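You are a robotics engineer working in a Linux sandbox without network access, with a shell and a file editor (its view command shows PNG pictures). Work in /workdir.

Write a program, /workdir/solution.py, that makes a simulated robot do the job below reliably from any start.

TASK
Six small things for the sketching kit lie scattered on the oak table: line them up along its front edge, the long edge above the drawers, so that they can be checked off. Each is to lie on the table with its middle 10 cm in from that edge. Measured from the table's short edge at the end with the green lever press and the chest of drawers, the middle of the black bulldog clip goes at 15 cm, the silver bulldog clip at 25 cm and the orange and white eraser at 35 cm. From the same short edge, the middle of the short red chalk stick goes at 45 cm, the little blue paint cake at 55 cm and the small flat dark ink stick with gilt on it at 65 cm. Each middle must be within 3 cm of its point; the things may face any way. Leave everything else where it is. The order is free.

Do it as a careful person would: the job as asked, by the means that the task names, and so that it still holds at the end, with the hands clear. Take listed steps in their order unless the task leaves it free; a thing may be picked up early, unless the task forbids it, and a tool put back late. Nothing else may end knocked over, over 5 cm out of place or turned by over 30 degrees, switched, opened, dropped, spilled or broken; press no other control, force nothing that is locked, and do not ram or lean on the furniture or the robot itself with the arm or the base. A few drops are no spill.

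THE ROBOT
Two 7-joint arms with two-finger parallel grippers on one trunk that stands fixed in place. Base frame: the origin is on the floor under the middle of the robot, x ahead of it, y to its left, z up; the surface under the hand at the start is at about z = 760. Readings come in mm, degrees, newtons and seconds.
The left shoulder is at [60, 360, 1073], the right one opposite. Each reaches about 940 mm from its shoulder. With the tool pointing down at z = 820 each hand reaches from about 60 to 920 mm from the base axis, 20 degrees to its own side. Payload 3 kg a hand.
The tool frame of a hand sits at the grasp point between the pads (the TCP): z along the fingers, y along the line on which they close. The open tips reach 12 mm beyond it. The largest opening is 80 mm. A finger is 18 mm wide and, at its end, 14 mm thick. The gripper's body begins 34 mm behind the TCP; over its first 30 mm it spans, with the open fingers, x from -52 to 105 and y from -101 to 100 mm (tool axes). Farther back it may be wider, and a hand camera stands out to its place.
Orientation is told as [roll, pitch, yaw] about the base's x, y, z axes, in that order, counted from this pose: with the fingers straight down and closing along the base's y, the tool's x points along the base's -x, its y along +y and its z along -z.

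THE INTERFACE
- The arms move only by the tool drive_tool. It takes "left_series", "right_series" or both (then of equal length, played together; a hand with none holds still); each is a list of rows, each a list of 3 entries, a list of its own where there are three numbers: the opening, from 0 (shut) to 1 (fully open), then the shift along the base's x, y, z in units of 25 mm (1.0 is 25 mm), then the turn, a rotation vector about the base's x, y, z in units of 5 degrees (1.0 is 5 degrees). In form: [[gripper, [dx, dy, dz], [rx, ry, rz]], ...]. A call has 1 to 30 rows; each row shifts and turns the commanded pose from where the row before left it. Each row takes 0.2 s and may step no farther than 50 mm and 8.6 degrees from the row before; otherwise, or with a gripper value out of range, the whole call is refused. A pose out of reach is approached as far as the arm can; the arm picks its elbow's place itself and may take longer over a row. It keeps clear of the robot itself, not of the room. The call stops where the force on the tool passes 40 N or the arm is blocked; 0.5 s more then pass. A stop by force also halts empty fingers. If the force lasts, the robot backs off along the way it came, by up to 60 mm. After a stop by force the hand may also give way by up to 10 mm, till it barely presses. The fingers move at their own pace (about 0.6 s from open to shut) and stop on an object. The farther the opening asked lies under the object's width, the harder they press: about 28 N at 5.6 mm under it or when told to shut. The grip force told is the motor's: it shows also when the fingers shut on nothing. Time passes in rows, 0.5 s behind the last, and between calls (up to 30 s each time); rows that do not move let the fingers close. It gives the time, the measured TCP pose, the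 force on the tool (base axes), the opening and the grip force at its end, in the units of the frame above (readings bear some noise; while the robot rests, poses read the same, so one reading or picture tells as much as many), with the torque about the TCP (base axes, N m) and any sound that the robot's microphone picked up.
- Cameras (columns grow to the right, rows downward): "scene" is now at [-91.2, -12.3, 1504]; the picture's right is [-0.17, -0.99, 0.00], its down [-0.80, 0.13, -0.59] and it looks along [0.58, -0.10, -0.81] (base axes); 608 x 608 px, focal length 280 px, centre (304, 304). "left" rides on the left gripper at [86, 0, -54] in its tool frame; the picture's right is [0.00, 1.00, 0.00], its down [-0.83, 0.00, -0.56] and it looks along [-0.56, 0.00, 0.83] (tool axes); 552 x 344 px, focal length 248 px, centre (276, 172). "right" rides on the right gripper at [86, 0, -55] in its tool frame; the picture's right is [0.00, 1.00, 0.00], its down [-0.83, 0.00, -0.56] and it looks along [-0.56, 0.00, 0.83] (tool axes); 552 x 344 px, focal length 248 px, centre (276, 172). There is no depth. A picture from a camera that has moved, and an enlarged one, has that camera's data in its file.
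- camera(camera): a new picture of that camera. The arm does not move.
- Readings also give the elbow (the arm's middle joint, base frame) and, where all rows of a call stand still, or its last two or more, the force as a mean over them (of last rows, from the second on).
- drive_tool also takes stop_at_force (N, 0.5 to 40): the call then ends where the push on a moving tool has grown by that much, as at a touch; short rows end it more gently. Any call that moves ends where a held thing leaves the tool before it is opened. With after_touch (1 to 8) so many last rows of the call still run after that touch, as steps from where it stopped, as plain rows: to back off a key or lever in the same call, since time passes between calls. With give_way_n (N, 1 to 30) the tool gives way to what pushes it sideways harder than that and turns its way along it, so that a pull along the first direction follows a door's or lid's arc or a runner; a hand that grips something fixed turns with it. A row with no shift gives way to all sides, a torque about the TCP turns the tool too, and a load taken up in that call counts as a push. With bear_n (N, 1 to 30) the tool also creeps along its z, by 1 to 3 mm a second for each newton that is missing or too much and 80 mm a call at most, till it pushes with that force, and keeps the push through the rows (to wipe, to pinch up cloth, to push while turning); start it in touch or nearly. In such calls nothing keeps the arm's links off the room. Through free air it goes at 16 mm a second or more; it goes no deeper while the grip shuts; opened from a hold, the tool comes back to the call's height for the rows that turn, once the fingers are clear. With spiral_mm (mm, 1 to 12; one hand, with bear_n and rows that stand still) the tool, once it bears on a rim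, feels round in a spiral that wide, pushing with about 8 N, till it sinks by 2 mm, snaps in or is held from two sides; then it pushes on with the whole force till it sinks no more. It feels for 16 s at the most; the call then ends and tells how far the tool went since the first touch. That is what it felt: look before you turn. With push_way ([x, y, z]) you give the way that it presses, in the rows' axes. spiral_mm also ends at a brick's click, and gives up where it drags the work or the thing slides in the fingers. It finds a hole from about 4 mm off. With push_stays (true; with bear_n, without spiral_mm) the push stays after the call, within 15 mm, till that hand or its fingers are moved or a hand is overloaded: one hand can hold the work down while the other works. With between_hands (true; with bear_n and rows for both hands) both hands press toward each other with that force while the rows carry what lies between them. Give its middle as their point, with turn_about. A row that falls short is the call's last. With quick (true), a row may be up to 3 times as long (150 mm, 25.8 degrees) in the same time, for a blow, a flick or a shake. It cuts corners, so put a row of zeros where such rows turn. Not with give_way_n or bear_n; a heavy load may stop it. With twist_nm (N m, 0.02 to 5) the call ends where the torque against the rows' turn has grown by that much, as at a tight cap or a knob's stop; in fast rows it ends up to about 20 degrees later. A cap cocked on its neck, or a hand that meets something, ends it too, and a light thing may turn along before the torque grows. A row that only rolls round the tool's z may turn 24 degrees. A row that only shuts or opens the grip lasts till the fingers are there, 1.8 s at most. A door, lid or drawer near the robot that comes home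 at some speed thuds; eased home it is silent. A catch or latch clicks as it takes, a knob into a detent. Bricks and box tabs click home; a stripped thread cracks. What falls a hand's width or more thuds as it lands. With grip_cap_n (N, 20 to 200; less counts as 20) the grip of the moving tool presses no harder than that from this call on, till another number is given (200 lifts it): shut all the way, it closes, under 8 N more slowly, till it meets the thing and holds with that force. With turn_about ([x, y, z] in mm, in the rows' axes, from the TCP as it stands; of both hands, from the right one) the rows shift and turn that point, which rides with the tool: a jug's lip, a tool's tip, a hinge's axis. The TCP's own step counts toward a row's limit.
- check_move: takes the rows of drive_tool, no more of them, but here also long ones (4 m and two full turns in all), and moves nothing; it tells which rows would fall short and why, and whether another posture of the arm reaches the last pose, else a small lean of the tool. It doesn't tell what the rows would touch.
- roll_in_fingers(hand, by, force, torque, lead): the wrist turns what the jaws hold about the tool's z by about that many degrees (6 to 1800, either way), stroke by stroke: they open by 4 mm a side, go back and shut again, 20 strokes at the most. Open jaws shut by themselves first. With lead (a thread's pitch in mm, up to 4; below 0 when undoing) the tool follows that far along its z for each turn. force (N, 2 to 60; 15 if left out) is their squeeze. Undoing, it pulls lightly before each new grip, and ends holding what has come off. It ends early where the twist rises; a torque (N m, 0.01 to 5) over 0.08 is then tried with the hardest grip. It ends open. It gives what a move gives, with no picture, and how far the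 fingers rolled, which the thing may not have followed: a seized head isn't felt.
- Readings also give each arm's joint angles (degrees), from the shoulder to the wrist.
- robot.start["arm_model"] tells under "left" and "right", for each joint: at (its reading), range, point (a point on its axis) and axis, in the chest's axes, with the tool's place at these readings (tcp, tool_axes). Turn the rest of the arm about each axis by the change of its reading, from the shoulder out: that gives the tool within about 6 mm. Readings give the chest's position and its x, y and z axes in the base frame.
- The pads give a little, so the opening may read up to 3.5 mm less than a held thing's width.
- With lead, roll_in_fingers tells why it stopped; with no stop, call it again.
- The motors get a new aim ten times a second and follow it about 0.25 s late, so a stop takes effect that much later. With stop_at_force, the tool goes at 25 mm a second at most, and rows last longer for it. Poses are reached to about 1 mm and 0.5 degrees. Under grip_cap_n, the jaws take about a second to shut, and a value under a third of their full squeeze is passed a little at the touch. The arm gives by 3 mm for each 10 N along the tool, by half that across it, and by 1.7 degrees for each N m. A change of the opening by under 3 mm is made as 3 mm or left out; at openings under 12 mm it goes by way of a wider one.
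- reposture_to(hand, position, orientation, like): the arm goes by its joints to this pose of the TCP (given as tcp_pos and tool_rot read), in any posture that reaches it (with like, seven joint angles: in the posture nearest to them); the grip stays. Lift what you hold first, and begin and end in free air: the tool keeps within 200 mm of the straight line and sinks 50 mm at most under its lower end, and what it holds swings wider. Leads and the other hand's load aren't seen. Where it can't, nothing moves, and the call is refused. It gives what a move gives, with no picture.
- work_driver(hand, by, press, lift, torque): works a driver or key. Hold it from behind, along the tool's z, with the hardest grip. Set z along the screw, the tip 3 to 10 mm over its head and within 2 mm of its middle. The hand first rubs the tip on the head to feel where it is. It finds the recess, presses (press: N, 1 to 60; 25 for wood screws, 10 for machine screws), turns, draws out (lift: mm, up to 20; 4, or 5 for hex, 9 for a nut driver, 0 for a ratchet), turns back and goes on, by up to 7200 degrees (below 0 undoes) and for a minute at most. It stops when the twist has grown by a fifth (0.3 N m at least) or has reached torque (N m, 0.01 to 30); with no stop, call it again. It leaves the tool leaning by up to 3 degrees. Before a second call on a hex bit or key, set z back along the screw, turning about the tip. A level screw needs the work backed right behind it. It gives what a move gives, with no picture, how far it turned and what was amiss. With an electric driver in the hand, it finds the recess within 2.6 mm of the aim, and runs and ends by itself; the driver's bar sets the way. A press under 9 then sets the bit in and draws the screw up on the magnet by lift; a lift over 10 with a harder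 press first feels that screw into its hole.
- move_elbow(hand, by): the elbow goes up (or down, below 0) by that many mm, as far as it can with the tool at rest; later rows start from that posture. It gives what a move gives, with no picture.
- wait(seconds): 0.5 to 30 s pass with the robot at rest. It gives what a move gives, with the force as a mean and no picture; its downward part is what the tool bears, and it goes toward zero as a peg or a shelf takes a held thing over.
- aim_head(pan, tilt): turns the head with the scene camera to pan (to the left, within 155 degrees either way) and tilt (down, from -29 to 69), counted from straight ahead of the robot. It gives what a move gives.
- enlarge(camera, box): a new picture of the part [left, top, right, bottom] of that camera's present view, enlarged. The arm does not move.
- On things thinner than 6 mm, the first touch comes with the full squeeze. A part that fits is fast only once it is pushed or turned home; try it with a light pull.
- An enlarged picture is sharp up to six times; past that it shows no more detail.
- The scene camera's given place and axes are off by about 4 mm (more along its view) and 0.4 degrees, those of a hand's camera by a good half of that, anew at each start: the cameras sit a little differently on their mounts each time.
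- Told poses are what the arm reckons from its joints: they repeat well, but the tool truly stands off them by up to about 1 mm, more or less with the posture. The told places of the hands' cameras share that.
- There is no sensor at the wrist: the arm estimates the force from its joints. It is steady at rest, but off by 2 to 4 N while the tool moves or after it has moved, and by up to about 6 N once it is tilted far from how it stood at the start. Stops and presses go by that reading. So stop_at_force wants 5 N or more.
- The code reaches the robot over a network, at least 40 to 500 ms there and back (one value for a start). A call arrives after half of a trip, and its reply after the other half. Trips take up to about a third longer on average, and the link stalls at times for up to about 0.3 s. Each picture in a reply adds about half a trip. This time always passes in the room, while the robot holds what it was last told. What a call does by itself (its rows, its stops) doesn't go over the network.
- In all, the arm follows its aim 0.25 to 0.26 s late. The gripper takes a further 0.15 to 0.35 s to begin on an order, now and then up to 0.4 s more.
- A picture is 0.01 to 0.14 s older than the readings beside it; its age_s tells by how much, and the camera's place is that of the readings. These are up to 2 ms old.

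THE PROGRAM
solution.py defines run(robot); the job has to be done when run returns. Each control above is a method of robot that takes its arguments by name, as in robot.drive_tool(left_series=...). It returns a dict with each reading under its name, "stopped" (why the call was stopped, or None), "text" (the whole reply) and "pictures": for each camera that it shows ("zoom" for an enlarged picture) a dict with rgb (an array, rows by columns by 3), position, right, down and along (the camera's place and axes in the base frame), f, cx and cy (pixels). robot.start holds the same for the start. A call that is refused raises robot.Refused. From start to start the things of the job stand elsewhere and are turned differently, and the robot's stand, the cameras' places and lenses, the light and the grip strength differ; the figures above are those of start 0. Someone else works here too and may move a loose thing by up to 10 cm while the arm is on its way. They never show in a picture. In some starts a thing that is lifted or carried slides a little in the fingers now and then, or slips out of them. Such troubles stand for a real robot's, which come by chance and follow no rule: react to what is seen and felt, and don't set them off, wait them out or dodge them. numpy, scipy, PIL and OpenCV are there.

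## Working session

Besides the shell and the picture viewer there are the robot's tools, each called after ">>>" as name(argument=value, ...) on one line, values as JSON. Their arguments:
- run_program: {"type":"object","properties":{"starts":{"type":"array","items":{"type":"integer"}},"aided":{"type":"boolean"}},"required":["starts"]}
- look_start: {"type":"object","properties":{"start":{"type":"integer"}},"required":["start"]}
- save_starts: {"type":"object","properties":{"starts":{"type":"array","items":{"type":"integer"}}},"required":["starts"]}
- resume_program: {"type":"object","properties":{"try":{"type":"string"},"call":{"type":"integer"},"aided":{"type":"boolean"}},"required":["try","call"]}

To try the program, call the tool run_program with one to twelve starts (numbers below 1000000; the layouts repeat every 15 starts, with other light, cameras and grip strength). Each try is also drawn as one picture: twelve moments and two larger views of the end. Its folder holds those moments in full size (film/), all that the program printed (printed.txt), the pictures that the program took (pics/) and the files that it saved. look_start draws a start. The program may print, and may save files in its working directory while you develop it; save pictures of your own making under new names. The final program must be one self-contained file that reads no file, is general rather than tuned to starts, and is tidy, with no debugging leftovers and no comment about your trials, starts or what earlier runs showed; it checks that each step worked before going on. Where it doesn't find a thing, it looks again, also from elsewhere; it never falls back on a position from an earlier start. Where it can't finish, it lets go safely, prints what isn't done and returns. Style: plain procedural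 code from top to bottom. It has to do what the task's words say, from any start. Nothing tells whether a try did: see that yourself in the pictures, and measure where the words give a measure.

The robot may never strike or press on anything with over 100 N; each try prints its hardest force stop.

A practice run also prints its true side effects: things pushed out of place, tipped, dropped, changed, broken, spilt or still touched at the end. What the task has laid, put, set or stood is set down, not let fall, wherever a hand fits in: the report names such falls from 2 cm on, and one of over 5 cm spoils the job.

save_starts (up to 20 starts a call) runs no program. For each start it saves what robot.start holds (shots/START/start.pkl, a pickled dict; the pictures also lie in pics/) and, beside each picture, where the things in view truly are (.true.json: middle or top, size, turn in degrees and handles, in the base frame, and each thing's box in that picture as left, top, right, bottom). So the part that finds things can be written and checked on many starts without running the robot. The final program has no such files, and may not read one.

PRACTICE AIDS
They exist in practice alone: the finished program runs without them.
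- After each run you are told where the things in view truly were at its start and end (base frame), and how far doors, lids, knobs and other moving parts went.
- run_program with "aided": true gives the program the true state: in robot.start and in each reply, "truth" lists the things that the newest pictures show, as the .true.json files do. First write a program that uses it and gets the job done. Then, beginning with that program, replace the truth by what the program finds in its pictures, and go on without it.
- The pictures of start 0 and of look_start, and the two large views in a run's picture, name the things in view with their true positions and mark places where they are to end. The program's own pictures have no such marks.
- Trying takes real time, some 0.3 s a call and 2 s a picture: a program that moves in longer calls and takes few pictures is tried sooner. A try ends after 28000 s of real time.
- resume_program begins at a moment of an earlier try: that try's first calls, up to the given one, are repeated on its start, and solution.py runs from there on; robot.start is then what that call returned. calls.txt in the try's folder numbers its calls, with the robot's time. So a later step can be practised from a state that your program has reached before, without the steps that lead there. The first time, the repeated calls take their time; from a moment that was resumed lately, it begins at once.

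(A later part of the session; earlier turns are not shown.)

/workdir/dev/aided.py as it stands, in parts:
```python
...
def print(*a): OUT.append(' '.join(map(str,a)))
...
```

View /workdir/view/t.png

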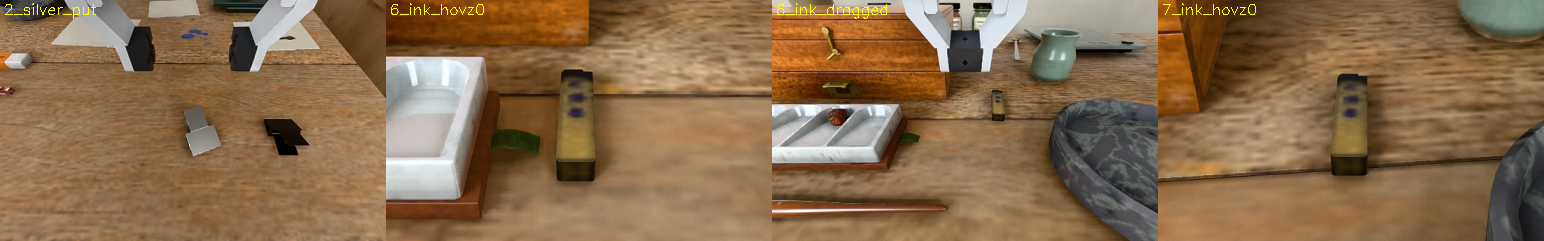

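```bash
cd /workdir; cat > dev/data.py <<'E'
import pickle,glob,re,numpy as np,cv2
from scipy.spatial.transform import Rotation as Rot
def runs(pat='runs/00[45]_*'): return sorted(glob.glob(pat),key=lambda d:int(d.split('start')[1]))
def load(d,rx='.'):
    out=[]
    for n,p,r,T,c in pickle.load(open(d+'/log.pkl','rb')):
        if re.search(rx,n): out.append((n,p,r,T,c))
    return out
def project(p,P):
    d=np.asarray(P,float)-p['position']; z=d@p['along']
    return np.stack([p['cx']+p['f']*(d@p['right'])/z,p['cy']+p['f']*(d@p['down'])/z],-1)-.5
E
cat > dev/crops.py <<'E'
import sys; sys.path.insert(0,'dev')
from data import *
rows=[]
for d in runs():
    L=load(d,sys.argv[1]); row=[]
    for k in ['black','silver','eraser','chalk','cake','ink']:
        for suffix in sys.argv[2].split(','):
            e=[e for e in L if re.search(f'_{k}_{suffix}',e[0])][0]; n,p,r,T,c=e
            P=T[k][0]; uv=project(p,P); s=p['f']/((P-p['position'])@p['along'])*80/140
            M=np.array([[-s,0,uv[0]+70*s],[0,-s,uv[1]+70*s]])
            row.append(cv2.warpAffine(p['rgb'],M,(140,140),flags=cv2.WARP_INVERSE_MAP|cv2.INTER_LINEAR))
    rows.append(np.hstack(row))
cv2.imwrite('view/t.png',np.vstack(rows)[...,::-1])
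E
python3 dev/crops.py . 'stz,hovz'
```

```text
(no output)
```

View /workdir/view/t.png

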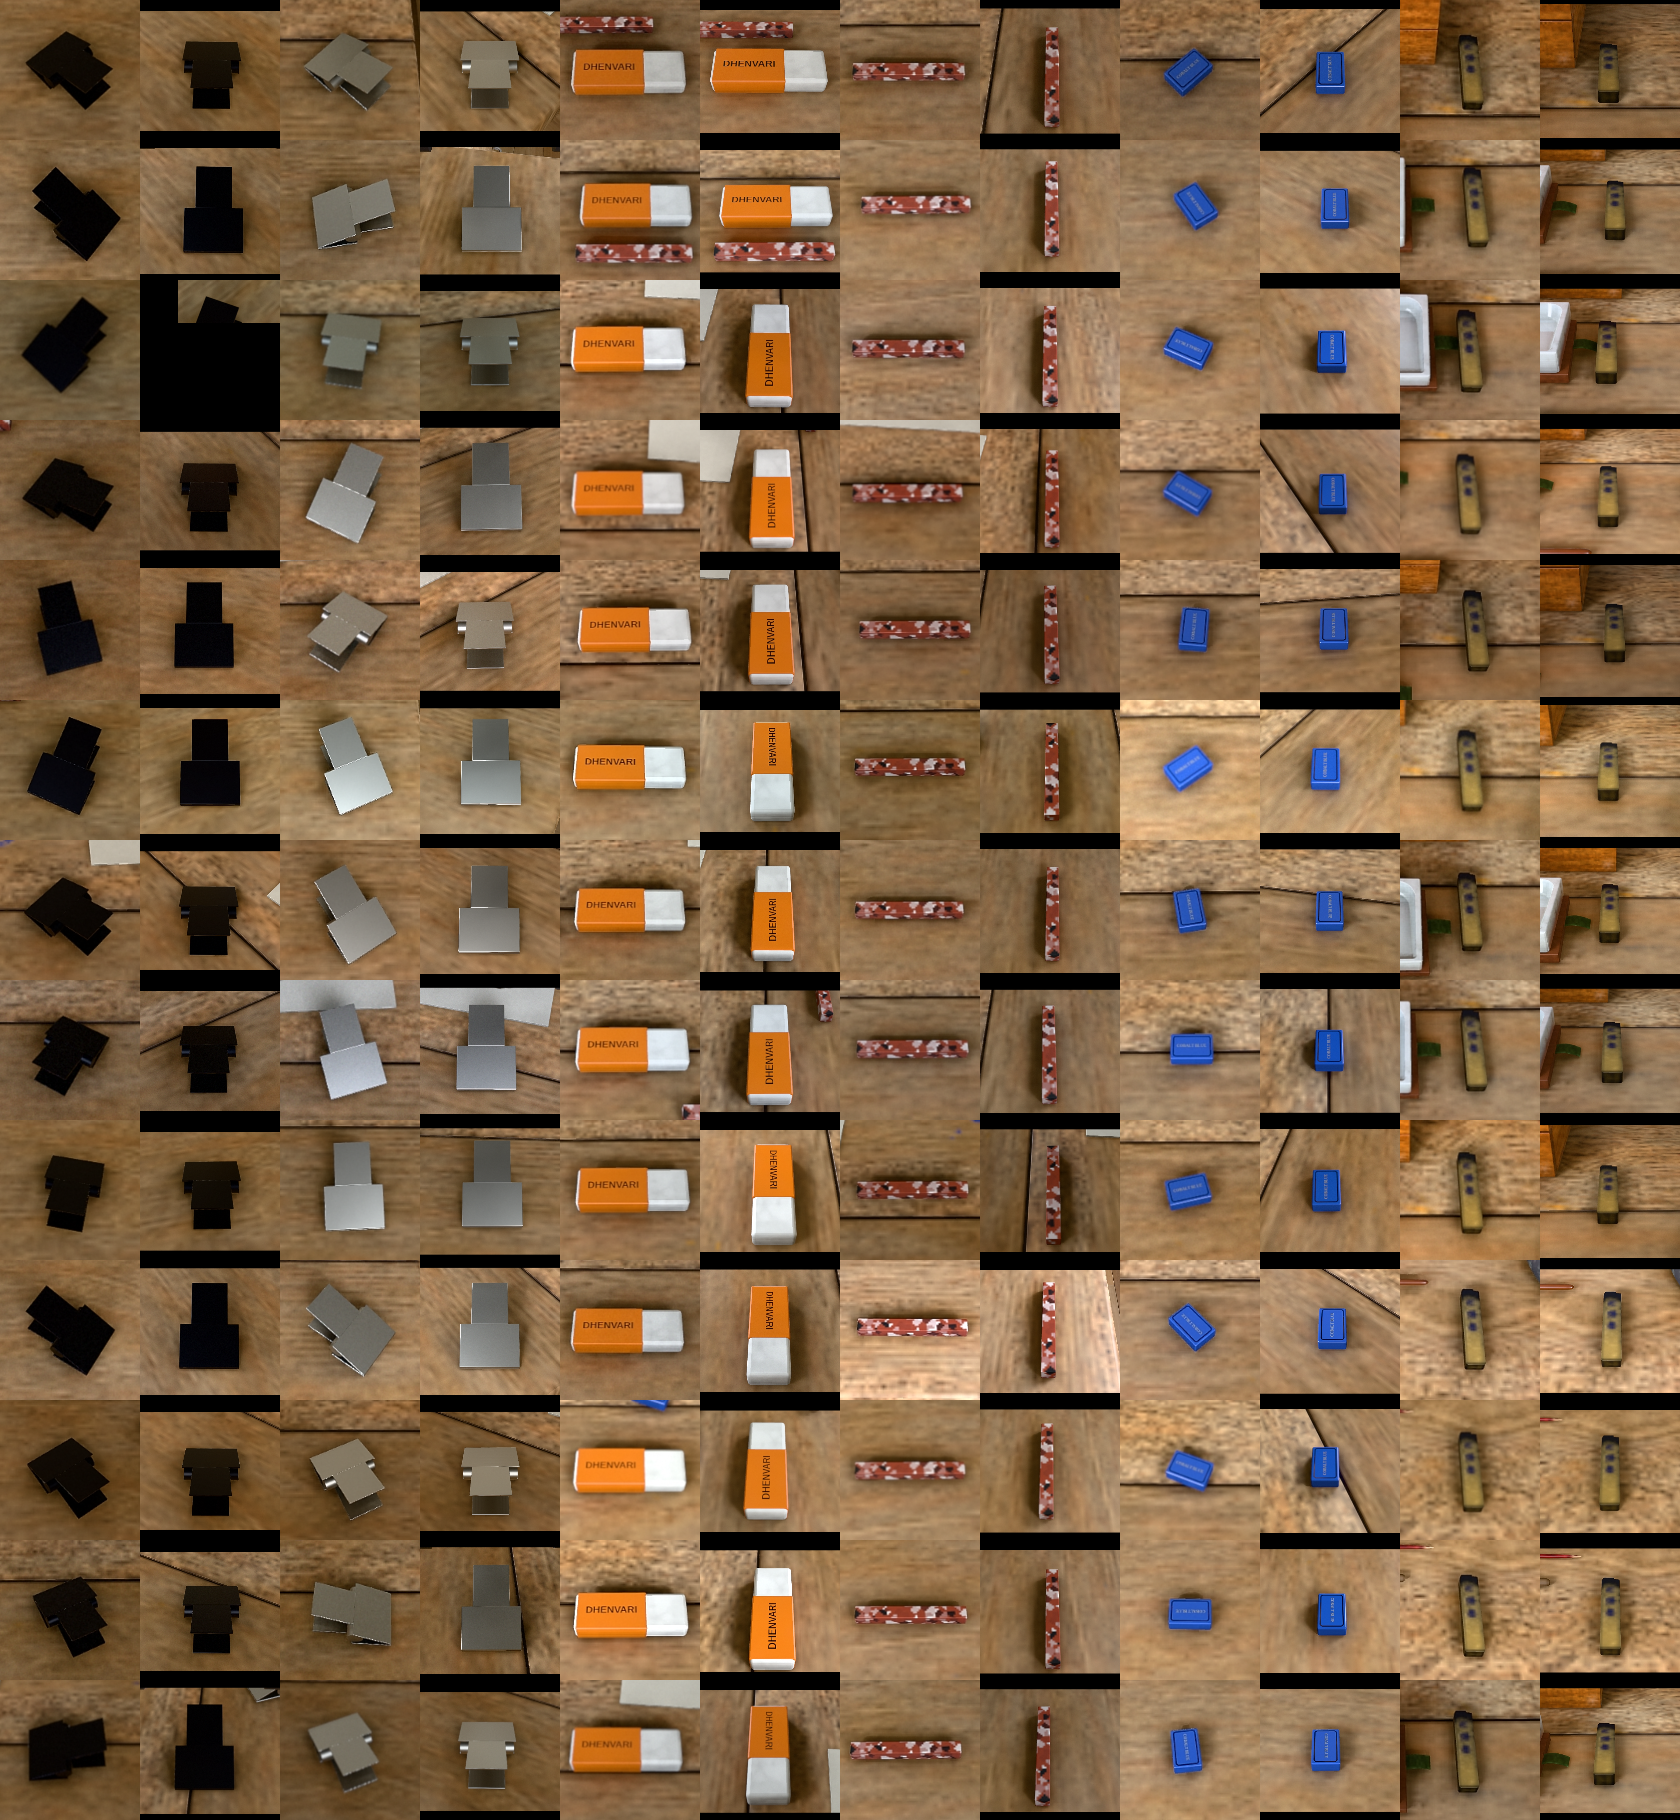

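```bash
cd /workdir; cat > dev/stats.py <<'E'
import sys; sys.path.insert(0,'dev')
from data import *
def feat(rgb):
    c=np.log(cv2.GaussianBlur(rgb.astype(np.float32),(0,0),1.0)+12)
    return np.dstack([c.mean(2),c[...,0]-c[...,1],c[...,1]-c[...,2]])
def patch(x0,x1,y0,y1,z0,z1=None):
    X,Y=np.meshgrid(np.linspace(x0,x1,20),np.linspace(y0,y1,6)); Z=z0+(X-x0)/(x1-x0)*((z1 or z0)-z0); return np.stack([X,Y,Z],-1).reshape(-1,3)
REG={'black':('black',patch(-17,17,-5,5,3,20)),'silver':('silver',patch(-17,17,-5,5,3,20)),'eraserA':('eraser',patch(-26,3,-6,6,12)),'eraserB':('eraser',patch(13,26,-6,6,12)),'chalk':('chalk',patch(-27,27,-1,1,6)),'cake':('cake',patch(-7,7,-3,3,8)),'ink':('ink',patch(-18,18,-1.5,1.5,7)),'inknear':('ink',patch(-18,-3,-1.5,1.5,7))}
acc={k:[] for k in REG}; W=[]
for d in runs():
    for n,p,r,T,c in load(d,'_stz|_hovz|_putz'):
        k=n.split('_')[1]; F=feat(p['rgb']); w=np.median(F[::4,::4].reshape(-1,3),0); W.append([*w,*(1.48*np.median(abs(F[::4,::4].reshape(-1,3)-w),0))])
        for name,(kk,P) in REG.items():
            if kk!=k: continue
            Q=Rot.from_euler('z',T[k][1],degrees=True).apply(P)+[*T[k][0][:2],760]; uv=project(p,Q).round().astype(int)
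            if (uv<0).any() or (uv[:,0]>=552).any() or (uv[:,1]>=344).any(): continue
            acc[name].append(F[uv[:,1],uv[:,0]]-w)
np.set_printoptions(precision=2,suppress=True,linewidth=200)
print('wood',np.percentile(W,[2,50,98],axis=0))
for k,v in acc.items():
    A=np.concatenate(v); m=np.array([np.median(x,0) for x in v])
    print(k,len(v)); 
    for i in range(3): print('   ','lab'[i],'px',np.percentile(A[:,i],[3,15,50,85,97]),'med',np.percentile(m[:,i],[0,10,50,90,100]))
E
python3 dev/stats.py
```

```text
wood [[4.51 0.18 0.25 0.09 0.02 0.04]
 [4.76 0.23 0.33 0.15 0.04 0.07]
 [5.06 0.28 0.43 0.34 0.14 0.28]]
black 39
    l px [-2.15 -2.03 -1.76 -1.48 -1.19] med [-2.16 -2.02 -1.71 -1.38 -1.14]
    a px [-0.28 -0.21 -0.07 -0.01  0.06] med [-0.27 -0.23 -0.06 -0.01  0.11]
    b px [-0.64 -0.54 -0.2   0.01  0.11] med [-0.59 -0.53 -0.18  0.    0.05]
silver 39
    l px [-0.23 -0.15  0.1   0.27  0.44] med [-0.18 -0.1   0.06  0.31  0.42]
    a px [-0.25 -0.24 -0.21 -0.18 -0.15] med [-0.25 -0.23 -0.22 -0.18 -0.16]
    b px [-0.34 -0.32 -0.28 -0.23 -0.19] med [-0.35 -0.32 -0.29 -0.22 -0.19]
eraserA 39
    l px [-0.73 -0.33 -0.24 -0.19 -0.13] med [-0.32 -0.28 -0.24 -0.2  -0.12]
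    a px [0.31 0.34 0.35 0.37 0.43] med [0.33 0.35 0.35 0.36 0.37]
    b px [0.5  0.77 0.98 1.12 1.25] med [0.86 0.9  1.   1.1  1.25]
eraserB 39
    l px [0.52 0.55 0.59 0.64 0.68] med [0.53 0.55 0.59 0.64 0.68]
    a px [-0.26 -0.25 -0.24 -0.24 -0.23] med [-0.26 -0.25 -0.24 -0.24 -0.23]
    b px [-0.36 -0.35 -0.32 -0.31 -0.3 ] med [-0.37 -0.35 -0.32 -0.3  -0.3 ]
chalk 39
    l px [-1.04 -0.54 -0.29  0.24  0.42] med [-0.46 -0.39 -0.29 -0.18 -0.12]
    a px [-0.12 -0.03  0.27  0.54  0.57] med [0.1  0.21 0.28 0.32 0.44]
    b px [-0.33 -0.28 -0.17  0.03  0.08] med [-0.22 -0.21 -0.18 -0.14  0.04]
cake 39
    l px [-0.51 -0.38 -0.31 -0.12 -0.02] med [-0.49 -0.45 -0.33 -0.27 -0.22]
    a px [-1.25 -0.87 -0.77 -0.5  -0.37] med [-1.25 -1.14 -0.78 -0.74 -0.72]
    b px [-1.06 -1.02 -0.98 -0.78 -0.62] med [-1.07 -1.03 -0.98 -0.96 -0.95]
ink 94
    l px [-0.82 -0.58 -0.2   0.03  0.11] med [-0.45 -0.37 -0.18 -0.11 -0.07]
    a px [-0.14 -0.11 -0.07 -0.04 -0.02] med [-0.12 -0.1  -0.08 -0.06  0.06]
    b px [-0.62 -0.29  0.06  0.25  0.28] med [-0.07 -0.03  0.03  0.12  0.17]
inknear 94
    l px [-0.47 -0.18 -0.03  0.09  0.13] med [-0.26 -0.17  0.01  0.07  0.1 ]
    a px [-0.09 -0.07 -0.05 -0.03 -0.02] med [-0.08 -0.06 -0.05 -0.03  0.06]
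    b px [-0.26  0.16  0.24  0.27  0.3 ] med [0.15 0.21 0.24 0.27 0.3 ]
```

```bash
cd /workdir; cat > dev/p_find.py <<'E'
import cv2
import numpy as np
from scipy import ndimage
from scipy.spatial.transform import Rotation

# ---------------------------------------------------------------- the things

def block(x0, x1, width, top0, top1=None):
    """Corners of a block that lies on the table; its top slopes from top0 at x0 to top1 at x1."""
    ends = ((x0, top0), (x1, top1 or top0))
    return np.array([(x, y, z) for x, top in ends for y in (-width / 2, width / 2) for z in (0, top)], float)


CLIP = [block(-22, 0, 32, 2, 12), block(0, 22, 20, 12, 22)]

# along: distance of its point from the short edge. parts: convex pieces of its shape, long side along x.
# looks: the colours of each part. hold: where along x the fingers may take it, best first.
THINGS = {
    "black bulldog clip": dict(along=150, parts=CLIP, looks=[["black"]] * 2, hold=[-8, -5]),
    "silver bulldog clip": dict(along=250, parts=CLIP, looks=[["steel", "dull steel"]] * 2, hold=[-8, -5]),
    "eraser": dict(along=350, parts=[block(-31, 8, 22, 12), block(8, 31, 21, 12)],
                   looks=[["orange"], ["white"]], hold=[0, -8, 8, -16, 16]),
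    "red chalk": dict(along=450, parts=[block(-31, 31, 7.5, 7)],
                      looks=[["red", "pink", "dark red"]], hold=[0, -8, 8, -16, 16]),
    "blue paint cake": dict(along=550, parts=[block(-12, 12, 16, 8)], looks=[["blue"]], hold=[0, -4, 4]),
    "ink stick": dict(along=650, parts=[block(-24, 24, 11, 7)],
                      looks=[["gilt", "dull gilt", "soot"]], hold=[0, -6, 6, -12, 12, -18, 18]),
}

# Mean and spread of (log brightness, log red/green, log green/blue), counted from the oak's.
COLOURS = {
    "oak": ((-0.05, 0.0, 0.0), (0.3, 0.05, 0.08)),
    "black": ((-1.75, -0.1, -0.25), (0.35, 0.2, 0.35)),
    "steel": ((0.15, -0.22, -0.29), (0.35, 0.05, 0.07)),
    "dull steel": ((-0.6, -0.17, -0.22), (0.3, 0.05, 0.08)),
    "orange": ((-0.25, 0.36, 0.95), (0.3, 0.1, 0.25)),
    "white": ((0.5, -0.24, -0.32), (0.25, 0.06, 0.08)),
    "red": ((-0.35, 0.42, -0.05), (0.25, 0.14, 0.1)),
    "pink": ((0.05, 0.1, -0.22), (0.3, 0.12, 0.08)),
    "dark red": ((-0.8, 0.2, -0.2), (0.3, 0.15, 0.1)),
    "blue": ((-0.35, -0.85, -0.95), (0.35, 0.25, 0.2)),
    "gilt": ((-0.05, -0.06, 0.23), (0.25, 0.04, 0.08)),
    "dull gilt": ((-0.5, -0.09, 0.08), (0.25, 0.04, 0.12)),
    "soot": ((-1.0, -0.12, -0.25), (0.4, 0.07, 0.25)),
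}


def turned(points, degrees):
    """Points (x, y first) turned about the vertical."""
    c, s = np.cos(np.radians(degrees)), np.sin(np.radians(degrees))
    out = np.array(points, float)
    out[..., :2] = out[..., :2] @ np.array([[c, s], [-s, c]])
    return out


def shape(name, on_side):
    """The parts of a thing, lying flat or tipped onto its side."""
    parts = THINGS[name]["parts"]
    if not on_side:
        return parts
    top = np.vstack(parts).max(0)
    return [part[:, [0, 2, 1]] + [0, -top[2] / 2, top[1]] for part in parts]


def plane_to_pixels(picture, z):
    """Homography from (x, y) on the level plane at height z to the picture's pixels."""
    lens = np.array([[picture["f"], 0, picture["cx"] - 0.5], [0, picture["f"], picture["cy"] - 0.5], [0, 0, 1]])
    axes = np.array([picture["right"], picture["down"], picture["along"]])
    return lens @ axes @ np.column_stack([[1, 0, 0], [0, 1, 0], [0, 0, z] - picture["position"]])


def mapped(homography, points):
    out = np.asarray(points, float) @ homography[:, :2].T + homography[:, 2]
    return out[..., :2] / out[..., 2:]


def from_above(picture, image, z, low, cells, step):
    """An image of this picture's size redrawn as a plan of the plane z: rows along x, columns along y."""
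    grid = np.array([[0, step, low[0]], [step, 0, low[1]], [0, 0, 1]])
    return cv2.warpPerspective(image, plane_to_pixels(picture, z) @ grid, (int(cells[1]), int(cells[0])),
                               flags=cv2.INTER_LINEAR | cv2.WARP_INVERSE_MAP)


def colour_maps(picture):
    """For each colour, how well each pixel fits it."""
    c = np.log(cv2.GaussianBlur(picture["rgb"].astype(np.float32), (0, 0), 0.8) + 12)
    tone = np.dstack([c.mean(2), c[..., 0] - c[..., 1], c[..., 1] - c[..., 2]])
    samples = tone[picture["table"] > 0][::7]
    samples = samples[(samples[:, 1] > 0.05) & (samples[:, 2] > 0.05)]
    oak = np.median(samples, 0)
    for _ in range(5):
        oak = np.average(samples, 0, np.exp(-0.5 * (((samples - oak) / COLOURS["oak"][1]) ** 2).sum(1)))
    return {colour: np.exp(-0.5 * (((tone - oak - mean) / spread) ** 2).sum(2)).astype(np.float32)
            for colour, (mean, spread) in COLOURS.items()}


def evidence(maps, colours):
    """How surely each pixel shows one of these colours rather than oak or something else."""
    fit = np.max([maps[colour] for colour in colours], 0)
    return fit / (fit + maps["oak"] + 0.03)


def fit_outline(picture, signs, parts, z, middle, yaws, reach, step):
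    """The best match of a shape's outline near middle: (score, x, y, yaw)."""
    half = int((np.abs(np.vstack(parts)).max() + 22) / step)
    margin = half + int(reach / step)
    low, cells = middle - margin * step, (2 * margin + 1,) * 2
    plans = [from_above(picture, sign, z, low, cells, step) for sign in signs]
    eye = picture["position"] - [*middle, z]
    band = cv2.getStructuringElement(cv2.MORPH_ELLIPSE, (2 * int(4 / step) + 1,) * 2)
    best = (-1.0, *middle, 0.0)
    for yaw in yaws:
        masks = []
        for part in parts:
            corners = turned(part, yaw)
            shadow = eye[:2] + (corners[:, :2] - eye[:2]) * (eye[2] / (eye[2] - corners[:, 2:]))
            hull = cv2.convexHull(np.round((shadow[:, ::-1] / step + half) * 16).astype(np.int32))
            masks.append(cv2.fillConvexPoly(np.zeros((2 * half + 1,) * 2, np.float32), hull, 1, shift=4))
        whole = np.max(masks, 0)
        rings = [cv2.dilate(mask, band) * (1 - whole) for mask in masks]
        area, around = np.sum(masks), np.sum(rings)
        score = sum(cv2.matchTemplate(plan, mask / area - ring / around, cv2.TM_CCORR)
                    for plan, mask, ring in zip(plans, masks, rings))
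        at = np.unravel_index(score.argmax(), score.shape)
        best = max(best, (float(score[at]), *(low + (np.array(at) + half) * step), yaw))
    return best


def find(picture, maps, name, z, near=None, within=0):
    """Sightings of a thing in a picture, best first."""
    signs = [evidence(maps, colours) * picture["table"] for colours in THINGS[name]["looks"]]
    low, cells = (np.array([200, -700]), (450, 700)) if near is None else (near - within - 40, (within + 40,) * 2)
    plan = from_above(picture, signs[0], z + 5, low, cells, 2)
    plan = cv2.GaussianBlur(cv2.morphologyEx(plan, cv2.MORPH_TOPHAT, np.ones((29, 29))), (0, 0), 3)
    peaks = np.argwhere((plan == ndimage.maximum_filter(plan, 15)) & (plan > 0.2))
    sightings = []
    for peak in sorted(peaks, key=lambda p: -plan[tuple(p)])[:8]:
        parts = shape(name, False)
        _, x, y, yaw = fit_outline(picture, signs, parts, z, low + 2.0 * peak, range(0, 360, 10), 24, 1.5)
        score, x, y, yaw = fit_outline(picture, signs, parts, z, np.array([x, y]), yaw + np.arange(-9, 10, 1.5), 4, 0.5)
        sightings.append(dict(score=score, at=np.array([x, y]), yaw=yaw))
    return sorted(sightings, key=lambda s: -s["score"])
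E
cat > dev/t_find.py <<'E'
import sys,time; sys.path.insert(0,'dev')
from data import *
from p_find import *
NAME=dict(zip(['black','silver','eraser','chalk','cake','ink'],THINGS))
def prep(n,p,r,c):
    H,W=p['rgb'].shape[:2]
    U=np.stack(np.meshgrid(np.arange(W),np.arange(H)),-1); Hm=np.linalg.inv(plane_to_pixels(p,760)); xy=mapped(Hm,U)
    m=((xy[...,0]>c[0])&(xy[...,1]>c[1])&(xy[...,0]<c[0]+620)&(xy[...,1]<c[1]+1000)).astype(np.uint8)
    if H<400:
        h=min(('left','right'),key=lambda h:np.linalg.norm(p['position']-r[h+'_tcp_pos']))
        R=Rot.from_euler('xyz',r[h+'_tool_rot'],degrees=True)
        for s in (-1,1):
            o=r[h+'_opening']/2
            for pts in ([(x,s*(o+y),z) for x in(-11,11) for y in(-2,17) for z in(-14,7)],[(x,s*(o+y+dy),z) for x in(-13,13) for y in(4,17) for dy,z in((0,5),(12,25),(12,40))]):
                P=R.apply(pts)+r[h+'_tcp_pos']; cv2.fillConvexPoly(m,cv2.convexHull(project(p,P).round().astype(np.int32)),0)
    p['table']=m.astype(np.float32); return p
if __name__=='__main__':
  res={k:[] for k in NAME}; fp={k:[] for k in NAME}; t0=time.time()
  for d in runs()[int(sys.argv[2])::int(sys.argv[3])]:
    L=load(d)
    full=[e for e in L if len(e[3])==6][0]
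    for n,p,r,T,c in L:
        if not re.search(sys.argv[1],n): continue
        if len(T)<6 or n.startswith('sv'): T=full[3]; c=full[4]
        prep(n,p,r,c)
        if p['table'].mean()<.1: continue
        maps=colour_maps(p)
        for k in NAME:
            if n[0].isdigit() and n.split('_')[1]!=k: continue
            s=find(p,maps,NAME[k],760); P=T[k][0]
            Q=Rot.from_euler('z',T[k][1],degrees=True).apply(np.vstack(THINGS[NAME[k]]['parts']))+[*P[:2],760]; uv=project(p,Q).round().astype(int); H,W=p['table'].shape
            vis=(uv>=0).all() and (uv[:,0]<W).all() and (uv[:,1]<H).all() and p['table'][uv[:,1],uv[:,0]].all()
            good=[x for x in s if np.linalg.norm(x['at']-P[:2])<(25 if 'scene' in n else 12)]
            if vis:
                g=good[0] if good else dict(score=0,at=P[:2],yaw=T[k][1]); per=360 if k in('black','silver','eraser') else 180
                res[k].append((g['score'],*(g['at']-P[:2]),(g['yaw']-T[k][1]+per/2)%per-per/2,d[-2:]+n))
            for x in s:
                if np.linalg.norm(x['at']-P[:2])>40: fp[k].append((round(x['score'],2),(x['at']-c).round().astype(int).tolist(),d[-2:]+n))
  np.set_printoptions(precision=2,suppress=True,linewidth=200)
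  for k,v in res.items():
    A=np.array([x[:4] for x in v]); print(k,len(v),'score',np.percentile(A[:,0],[0,5,50,100]),'err',np.percentile(abs(A[:,1:]),90,axis=0),abs(A[:,1:]).max(0),[(round(x[0],2),x[4]) for x in sorted(v)[:2]])
    print('     FP',sorted(fp[k])[::-1][:4])
  print(time.time()-t0)
E
export OMP_NUM_THREADS=1; (python3 dev/t_find.py '_stz|_hovz|_putz' 0 1 > /tmp/a.txt &  python3 dev/t_find.py '^sv_(left|right)(2|_z)' 0 1 > /tmp/b.txt; wait); cat /tmp/a.txt /tmp/b.txt
```

```text
black 39 score [0.82 0.83 0.87 0.92] err [3.1 3.  0.5] [4.  3.5 1.5] [(0.82, '111_black_hovz0'), (0.82, 't71_black_stz2')]
     FP [(0.43, [300, 121], 't61_black_stz2'), (0.39, [292, 126], 't71_black_stz2'), (0.14, [200, 112], 't41_black_stz2'), (0.13, [194, 182], 't21_black_stz2')]
silver 39 score [0.7  0.76 0.87 0.93] err [3.5 2.  1.1] [3.5 3.5 1.5] [(0.7, 't22_silver_hovz0'), (0.75, 't72_silver_stz2')]
     FP [(0.59, [268, 150], 't82_silver_stz2'), (0.57, [274, 158], 't32_silver_stz2'), (0.56, [266, 154], '122_silver_stz2'), (0.55, [272, 67], 't32_silver_stz2')]
eraser 39 score [0.67 0.69 0.78 0.85] err [3.  3.  1.5] [3.5 4.  1.5] [(0.67, 't63_eraser_hovz0'), (0.68, 't23_eraser_putz')]
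     FP []
chalk 39 score [0.56 0.75 0.8  0.85] err [3. 3. 0.] [4.  4.5 1.5] [(0.56, 't84_chalk_hovz0'), (0.74, 't54_chalk_hovz0')]
     FP [(0.35, [74, 541], '114_chalk_hovz0'), (0.31, [90, 538], '104_chalk_hovz0'), (0.3, [270, 390], 't14_chalk_stz2'), (0.28, [86, 516], '104_chalk_hovz0')]
cake 39 score [0.74 0.75 0.82 0.85] err [2.5 2.6 3. ] [3.  3.  4.5] [(0.74, '105_cake_hovz0'), (0.74, 't35_cake_hovz0')]
     FP []
ink 94 score [0.48 0.59 0.67 0.76] err [3.5 3.  1.5] [6.5 4.5 2. ] [(0.48, 't36_ink_putz'), (0.56, 't66_ink_hovz0')]
     FP [(0.54, [364, 531], 't36_ink_putz'), (0.51, [382, 553], '116_ink_stz3'), (0.45, [374, 559], 't36_ink_stz2'), (0.42, [382, 548], '116_ink_stz0')]
133.3078317642212
black 41 score [0.32 0.45 0.78 0.86] err [4.  4.5 2. ] [  8.5   5.  125. ] [(0.32, 't5sv_left_z0'), (0.35, 't5sv_left2')]
     FP [(0.52, [470, 127], '10sv_left_z2'), (0.49, [298, 126], 't0sv_left2'), (0.48, [394, 626], 't0sv_right_z3'), (0.48, [394, 624], 't0sv_right2')]
silver 21 score [0.   0.68 0.76 0.86] err [3. 2. 2.] [4.5 5.  3. ] [(0, 't4sv_right2'), (0.68, 't7sv_right2')]
     FP [(0.68, [332, 156], '10sv_left_z2'), (0.64, [328, 164], 't5sv_right_z3'), (0.64, [324, 164], 't8sv_right_z3'), (0.64, [320, 164], '11sv_right_z3')]
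eraser 42 score [0.55 0.56 0.65 0.8 ] err [3.5  5.45 3.  ] [4.5 6.  5.5] [(0.55, '12sv_right2'), (0.56, 't0sv_right2')]
     FP [(0.39, [498, 736], 't9sv_right_z3'), (0.37, [598, 818], '11sv_left_z3'), (0.36, [598, 876], 't9sv_left2'), (0.36, [598, 819], '11sv_left2')]
chalk 46 score [0.55 0.56 0.72 0.8 ] err [3.75 4.5  1.5 ] [5.  6.  1.5] [(0.55, 't3sv_right2'), (0.55, 't3sv_left2')]
     FP [(0.6, [369, 774], '10sv_left_z3'), (0.56, [371, 782], 't7sv_left2'), (0.52, [370, 776], 't4sv_left2'), (0.51, [372, 772], 't5sv_left2')]
cake 31 score [0.57 0.62 0.73 0.83] err [3.5 3.5 7.5] [ 5.  5. 15.] [(0.57, 't6sv_right2'), (0.61, 't7sv_right2')]
     FP [(0.47, [299, 262], 't6sv_left_z2'), (0.45, [306, 252], 't2sv_left_z2'), (0.45, [304, 254], 't7sv_left_z2'), (0.44, [305, 252], 't4sv_left_z2')]
ink 28 score [0.   0.12 0.46 0.56] err [5.5  4.65 4.65] [ 7.   6.5 11.5] [(0, '12sv_right2'), (0, 't9sv_right2')]
     FP [(0.61, [530, 154], 't9sv_right_z2'), (0.6, [530, 154], 't9sv_right2'), (0.57, [482, 138], '11sv_right_z2'), (0.57, [482, 131], 't9sv_right_z2')]
362.4202835559845
```

```bash
cd /workdir; cat > dev/case.py <<'E'
import sys; sys.path.insert(0,'dev')
from t_find import *
ims=[]
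for a in sys.argv[1:]:
    s,n,k=a.split(':'); d=[x for x in runs() if x.endswith('start'+s)][0]; L=load(d); full=[e for e in L if len(e[3])==6][0]
    n,p,r,T,c=[e for e in L if e[0]==n][0]
    if n.startswith('sv'): T=full[3]; c=full[4]
    prep(n,p,r,c); maps=colour_maps(p); P=T[k][0]; lo=P[:2]-50
    A=from_above(p,p['rgb'],765,lo,(200,200),.5); E=from_above(p,np.max([evidence(maps,x) for x in THINGS[NAME[k]]['looks']],0),765,lo,(200,200),.5)
    ims.append(np.vstack([A,np.dstack([(E*255).astype(np.uint8)]*3)]))
cv2.imwrite('view/t.png',np.hstack(ims)[...,::-1])
E
python3 dev/case.py 5:sv_left_z0:black 4:sv_right2:silver 8:4_chalk_hovz0:chalk 3:6_ink_putz:ink 6:6_ink_hovz0:ink 12:sv_left2:ink 12:sv_left_z3:ink 2:2_silver_hovz0:silver
```

```text
(no output)
```

View /workdir/view/t.png

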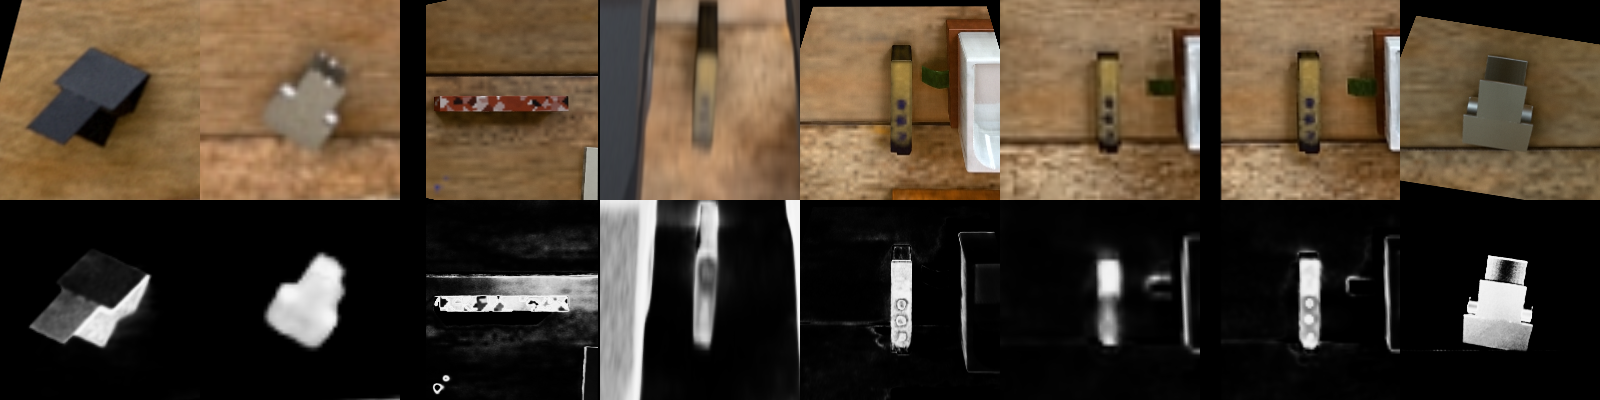

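```bash
cd /workdir; python3 - <<'E'
import re
s=open('dev/p_find.py').read()
a=s.index('# along: distance'); b=s.index('def turned')
s=s[:a]+'''# along: distance of its point from the short edge. parts: convex pieces of its shape, long side along x.
# looks: the colours of each part. mark: the colours that give it away.
# hold: where along x the fingers may take it, best first.
THINGS = {
    "black bulldog clip": dict(along=150, parts=CLIP, looks=[["black", "blued"]] * 2,
                               mark=["black", "blued"], hold=[-8, -5]),
    "silver bulldog clip": dict(along=250, parts=CLIP, looks=[["steel", "dull steel"]] * 2,
                                mark=["steel"], hold=[-8, -5]),
    "eraser": dict(along=350, parts=[block(-31, 8, 22, 12), block(8, 31, 21, 12)], looks=[["orange"], ["white"]],
                   mark=["orange"], hold=[0, -8, 8, -16, 16]),
    "red chalk": dict(along=450, parts=[block(-31, 31, 7.5, 7)], looks=[["red", "pink", "dark red"]],
                      mark=["pink"], hold=[0, -8, 8, -16, 16]),
    "blue paint cake": dict(along=550, parts=[block(-12, 12, 16, 8)], looks=[["blue"]],
                            mark=["blue"], hold=[0, -4, 4]),
    "ink stick": dict(along=650, parts=[block(-24, 24, 11, 7)], looks=[["gilt", "dull gilt", "soot"]],
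                      mark=["gilt"], hold=[0, -6, 6, -12, 12, -18, 18]),
}

# Mean and spread of brightness, warmth (red over blue) and tint (magenta over green): logs, counted from the oak's.
COLOURS = {
    "oak": ((-0.05, 0.0, 0.0), (0.3, 0.13, 0.075)),
    "black": ((-1.75, -0.35, 0.12), (0.38, 0.45, 0.3)),
    "blued": ((-0.8, -0.85, 0.3), (0.35, 0.15, 0.12)),
    "steel": ((0.15, -0.51, 0.07), (0.35, 0.11, 0.06)),
    "dull steel": ((-0.6, -0.38, 0.03), (0.3, 0.11, 0.06)),
    "orange": ((-0.25, 1.3, -0.6), (0.3, 0.3, 0.25)),
    "white": ((0.5, -0.56, 0.08), (0.25, 0.12, 0.07)),
    "red": ((-0.35, 0.38, 0.48), (0.25, 0.2, 0.13)),
    "pink": ((0.05, -0.12, 0.34), (0.28, 0.2, 0.09)),
    "dark red": ((-0.9, 0.0, 0.4), (0.35, 0.25, 0.13)),
    "blue": ((-0.35, -1.8, 0.1), (0.35, 0.35, 0.3)),
    "gilt": ((-0.08, 0.15, -0.29), (0.25, 0.13, 0.08)),
    "dull gilt": ((-0.4, -0.08, -0.14), (0.25, 0.14, 0.08)),
    "soot": ((-1.05, -0.35, 0.05), (0.4, 0.3, 0.25)),
}


'''+s[b:]
s=s.replace('''    c = np.log(cv2.GaussianBlur(picture["rgb"].astype(np.float32), (0, 0), 0.8) + 12)
    tone = np.dstack([c.mean(2), c[..., 0] - c[..., 1], c[..., 1] - c[..., 2]])
    samples = tone[picture["table"] > 0][::7]
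    samples = samples[(samples[:, 1] > 0.05) & (samples[:, 2] > 0.05)]
''','''    logs = np.log(cv2.GaussianBlur(picture["rgb"].astype(np.float32), (0, 0), 0.8) + 12)
    tone = logs @ np.array([[1 / 3, 1, 1], [1 / 3, 0, -2], [1 / 3, -1, 1]], np.float32)
    samples = tone[(picture["table"] > 0) & (tone[..., 1] > 0.15)][::7]
''')
a=s.index('def find(')
s=s[:a]+'''def find(picture, maps, name, z, near=None, within=0):
    """Sightings of a thing in a picture, best first."""
    signs = [evidence(maps, colours) * picture["table"] for colours in THINGS[name]["looks"]]
    mark = evidence(maps, THINGS[name]["mark"]) * picture["table"]
    low, cells = (np.array([200, -700]), (450, 700)) if near is None else (near - within - 40, (within + 40,) * 2)
    plan = from_above(picture, mark, z + 6, low, cells, 2)
    blobs = cv2.GaussianBlur(plan, (0, 0), 3) - cv2.GaussianBlur(plan, (0, 0), 12)
    peaks = np.argwhere((blobs == ndimage.maximum_filter(blobs, 15)) & (blobs > 0.04))
    sightings = []
    for peak in sorted(peaks, key=lambda p: -blobs[tuple(p)])[:8]:
        parts = shape(name, False)
        score, x, y, yaw = fit_outline(picture, signs, parts, z, low + 2.0 * peak, range(0, 360, 10), 28, 1.5)
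        if score > 0.25:
            score, x, y, yaw = fit_outline(picture, signs, parts, z, np.array([x, y]), yaw + np.arange(-9, 10, 1.5), 4, 0.5)
            spine = turned(np.outer(np.linspace(-0.9, 0.9, 40), [np.vstack(parts)[:, 0].max(), 0]), yaw) + [x, y]
            share = ndimage.map_coordinates(plan, ((spine - low) / 2).T, order=1).mean()
            sightings.append(dict(score=score * min(1, share / 0.2), at=np.array([x, y]), yaw=yaw, share=share))
    return sorted(sightings, key=lambda s: -s["score"])
'''
open('dev/p_find.py','w').write(s)
t=open('dev/t_find.py').read()
t=t.replace("vis=(uv>=0)","vis=not(n.endswith('putz') and d.endswith('start3') and n=='6_ink_putz') and (uv>=0)").replace("[:4])\n  print","[:3])\n  print").replace("(round(x[0],2),x[4])","(round(float(x[0]),2),x[4])").replace("round(x['score'],2)","round(float(x['score']),2)")
open('dev/t_find.py','w').write(t)
E
export OMP_NUM_THREADS=1; (python3 dev/t_find.py '_stz|_hovz|_putz' 0 1 > /tmp/a.txt &  python3 dev/t_find.py '^sv_(left|right)(2|_z)' 0 1 > /tmp/b.txt; wait); cat /tmp/a.txt /tmp/b.txt
```

```text
black 39 score [0.82 0.83 0.87 0.91] err [3.1 3.  1. ] [4.  3.5 1.5] [(0.82, '121_black_stz2'), (0.83, 't71_black_stz2')]
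     FP [(0.49, [300, 121], 't61_black_stz2'), (0.46, [292, 126], 't71_black_stz2'), (0.44, [296, 115], 't61_black_stz2')]
silver 39 score [0.66 0.75 0.87 0.93] err [3.  2.  1.1] [3.5 3.5 1.5] [(0.66, 't22_silver_hovz0'), (0.75, 't42_silver_hovz0')]
     FP [(0.59, [267, 150], 't82_silver_stz2'), (0.57, [275, 62], 't32_silver_stz2'), (0.57, [274, 158], 't32_silver_stz2')]
eraser 39 score [0.64 0.66 0.77 0.84] err [3.  3.  1.5] [4.  4.  1.5] [(0.64, 't63_eraser_hovz0'), (0.65, 't23_eraser_hovz0')]
     FP []
chalk 39 score [0.77 0.78 0.82 0.85] err [2.5 3.  0. ] [3.5 4.5 1.5] [(0.77, 't64_chalk_hovz0'), (0.78, 't64_chalk_putz')]
     FP []
cake 39 score [0.73 0.75 0.83 0.86] err [2.5 2.6 3. ] [3.  3.5 4.5] [(0.73, '105_cake_hovz0'), (0.74, 't35_cake_hovz0')]
     FP []
ink 93 score [0.39 0.42 0.47 0.56] err [4.  3.  1.5] [8.5 5.  4.5] [(0.39, '106_ink_stz0'), (0.39, '106_ink_stz2')]
     FP [(0.33, [532, 583], 't56_ink_hovz0'), (0.28, [528, 588], 't86_ink_hovz0'), (0.26, [537, 588], '126_ink_stz2')]
140.1019048690796
black 41 score [0.63 0.72 0.78 0.86] err [3.  4.5 2. ] [4.  5.  3.5] [(0.63, 't5sv_left2'), (0.7, '10sv_left2')]
     FP [(0.54, [304, 116], 't1sv_left2'), (0.53, [299, 124], 't0sv_left2'), (0.51, [303, 120], 't0sv_right_z3')]
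silver 21 score [0.   0.   0.72 0.85] err [3.5 2.5 1.5] [4.5 5.5 2.5] [(0.0, '11sv_right2'), (0.0, 't0sv_right2')]
     FP [(0.67, [332, 156], '10sv_left_z2'), (0.67, [332, 156], '10sv_left_z2'), (0.65, [218, 539], 't7sv_right_z3')]
eraser 42 score [0.54 0.55 0.65 0.8 ] err [3.5 5.5 3. ] [4.5 6.  5.5] [(0.54, 't4sv_right2'), (0.55, 't3sv_right2')]
     FP [(0.41, [498, 737], 't9sv_right_z3'), (0.41, [498, 737], 't9sv_right_z3'), (0.37, [496, 742], 't9sv_right2')]
chalk 46 score [0.62 0.67 0.75 0.84] err [4.   4.25 1.5 ] [5.  6.  1.5] [(0.62, 't3sv_left2'), (0.65, 't1sv_left2')]
     FP [(0.56, [369, 776], '10sv_left2'), (0.53, [370, 774], '10sv_left_z3'), (0.5, [367, 774], 't3sv_left2')]
cake 31 score [0.57 0.62 0.72 0.83] err [3.5 3.5 5.5] [ 5.   4.5 15. ] [(0.57, 't6sv_right2'), (0.61, 't7sv_right2')]
     FP [(0.45, [299, 262], 't6sv_left_z2'), (0.43, [306, 252], 't2sv_left_z2'), (0.43, [304, 254], 't7sv_left_z2')]
ink 28 score [0.32 0.33 0.4  0.46] err [7.5  3.8  4.15] [7.5 9.  8.5] [(0.32, 't6sv_left2'), (0.33, '12sv_right_z3')]
     FP [(0.41, [508, 454], 't9sv_right_z3'), (0.39, [526, 98], '10sv_right_z2'), (0.39, [526, 98], '10sv_right_z2')]
332.1191484928131
```

```bash
cd /workdir; cat > dev/scat.py <<'E'
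import sys; sys.path.insert(0,'dev')
from t_find import *
def tone_of(p):
    logs=np.log(cv2.GaussianBlur(p["rgb"].astype(np.float32),(0,0),0.8)+12)
    tone=logs@np.array([[1/3,1,1],[1/3,0,-2],[1/3,-1,1]],np.float32)
    s=tone[(p['table']>0)&(tone[...,1]>.15)][::7]; oak=np.median(s,0)
    for _ in range(5): oak=np.average(s,0,np.exp(-.5*(((s-oak)/COLOURS['oak'][1])**2).sum(1)))
    return tone-oak
rows=[]
for k in ('ink','silver'):
  I=[];O=[];Pp=[]
  for d in runs():
    for n,p,r,T,c in load(d,f'_{k}_(stz[23]|hovz|putz)'):
        prep(n,p,r,c); s=find(p,colour_maps(p),NAME[k],760,T[k][0][:2],10)
        if not s: continue
        s=s[0]; m=np.zeros(p['table'].shape,np.uint8)
        for part in THINGS[NAME[k]]['parts']: cv2.fillConvexPoly(m,cv2.convexHull(project(p,turned(part,s['yaw'])+[*s['at'],760]).round().astype(np.int32)),1)
        t=tone_of(p); K=np.ones((3,3))
        I.append(t[cv2.erode(m,K,iterations=2)>0][::2]); O.append(t[(cv2.dilate(m,K,iterations=14)-cv2.dilate(m,K,iterations=4))>0][::3])
        if k=='silver' and 'stz' in n:
            uv=project(p,np.array([[c[0]+265+i,c[1]+60+j,760] for i in range(8) for j in range(0,100,2)])).round().astype(int); uv=uv[(uv>0).all(1)&(uv[:,0]<552)&(uv[:,1]<344)]; Pp.append(t[uv[:,1],uv[:,0]])
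  I=np.concatenate(I);O=np.concatenate(O); Pp=np.concatenate(Pp) if Pp else O[:0]; ims=[]
  if len(Pp): print('paper',np.percentile(Pp,[10,50,90],axis=0).round(2))
  for (i,j) in ((1,2),(0,2),(0,1)):
    rg=[(-1.8,1),(-1,.8),(-.6,.6)]
    h=[np.log1p(np.histogram2d(X[:,j],X[:,i],(130,200),[rg[j],rg[i]])[0]/max(len(X),1)*2e4) for X in (I,O,Pp)]
    im=cv2.resize((np.dstack(h)*50).clip(0,255).astype(np.uint8),(520,300),interpolation=cv2.INTER_NEAREST)
    for v in np.arange(-1.8,1,.2):
        x=int((v-rg[i][0])/(rg[i][1]-rg[i][0])*520); y=int((v-rg[j][0])/(rg[j][1]-rg[j][0])*300)
        cv2.putText(im,f'{v:.1f}',(x-10,295),0,.35,(255,255,255)); cv2.putText(im,f'{v:.1f}',(0,y+3),0,.35,(255,255,255))
    ims.append(im)
  rows.append(np.hstack(ims))
cv2.imwrite('view/t.png',np.vstack(rows)[...,::-1])
E
python3 dev/scat.py
```

```text
paper [[ 0.5  -0.61  0.04]
 [ 0.55 -0.53  0.08]
 [ 0.66 -0.48  0.12]]
```

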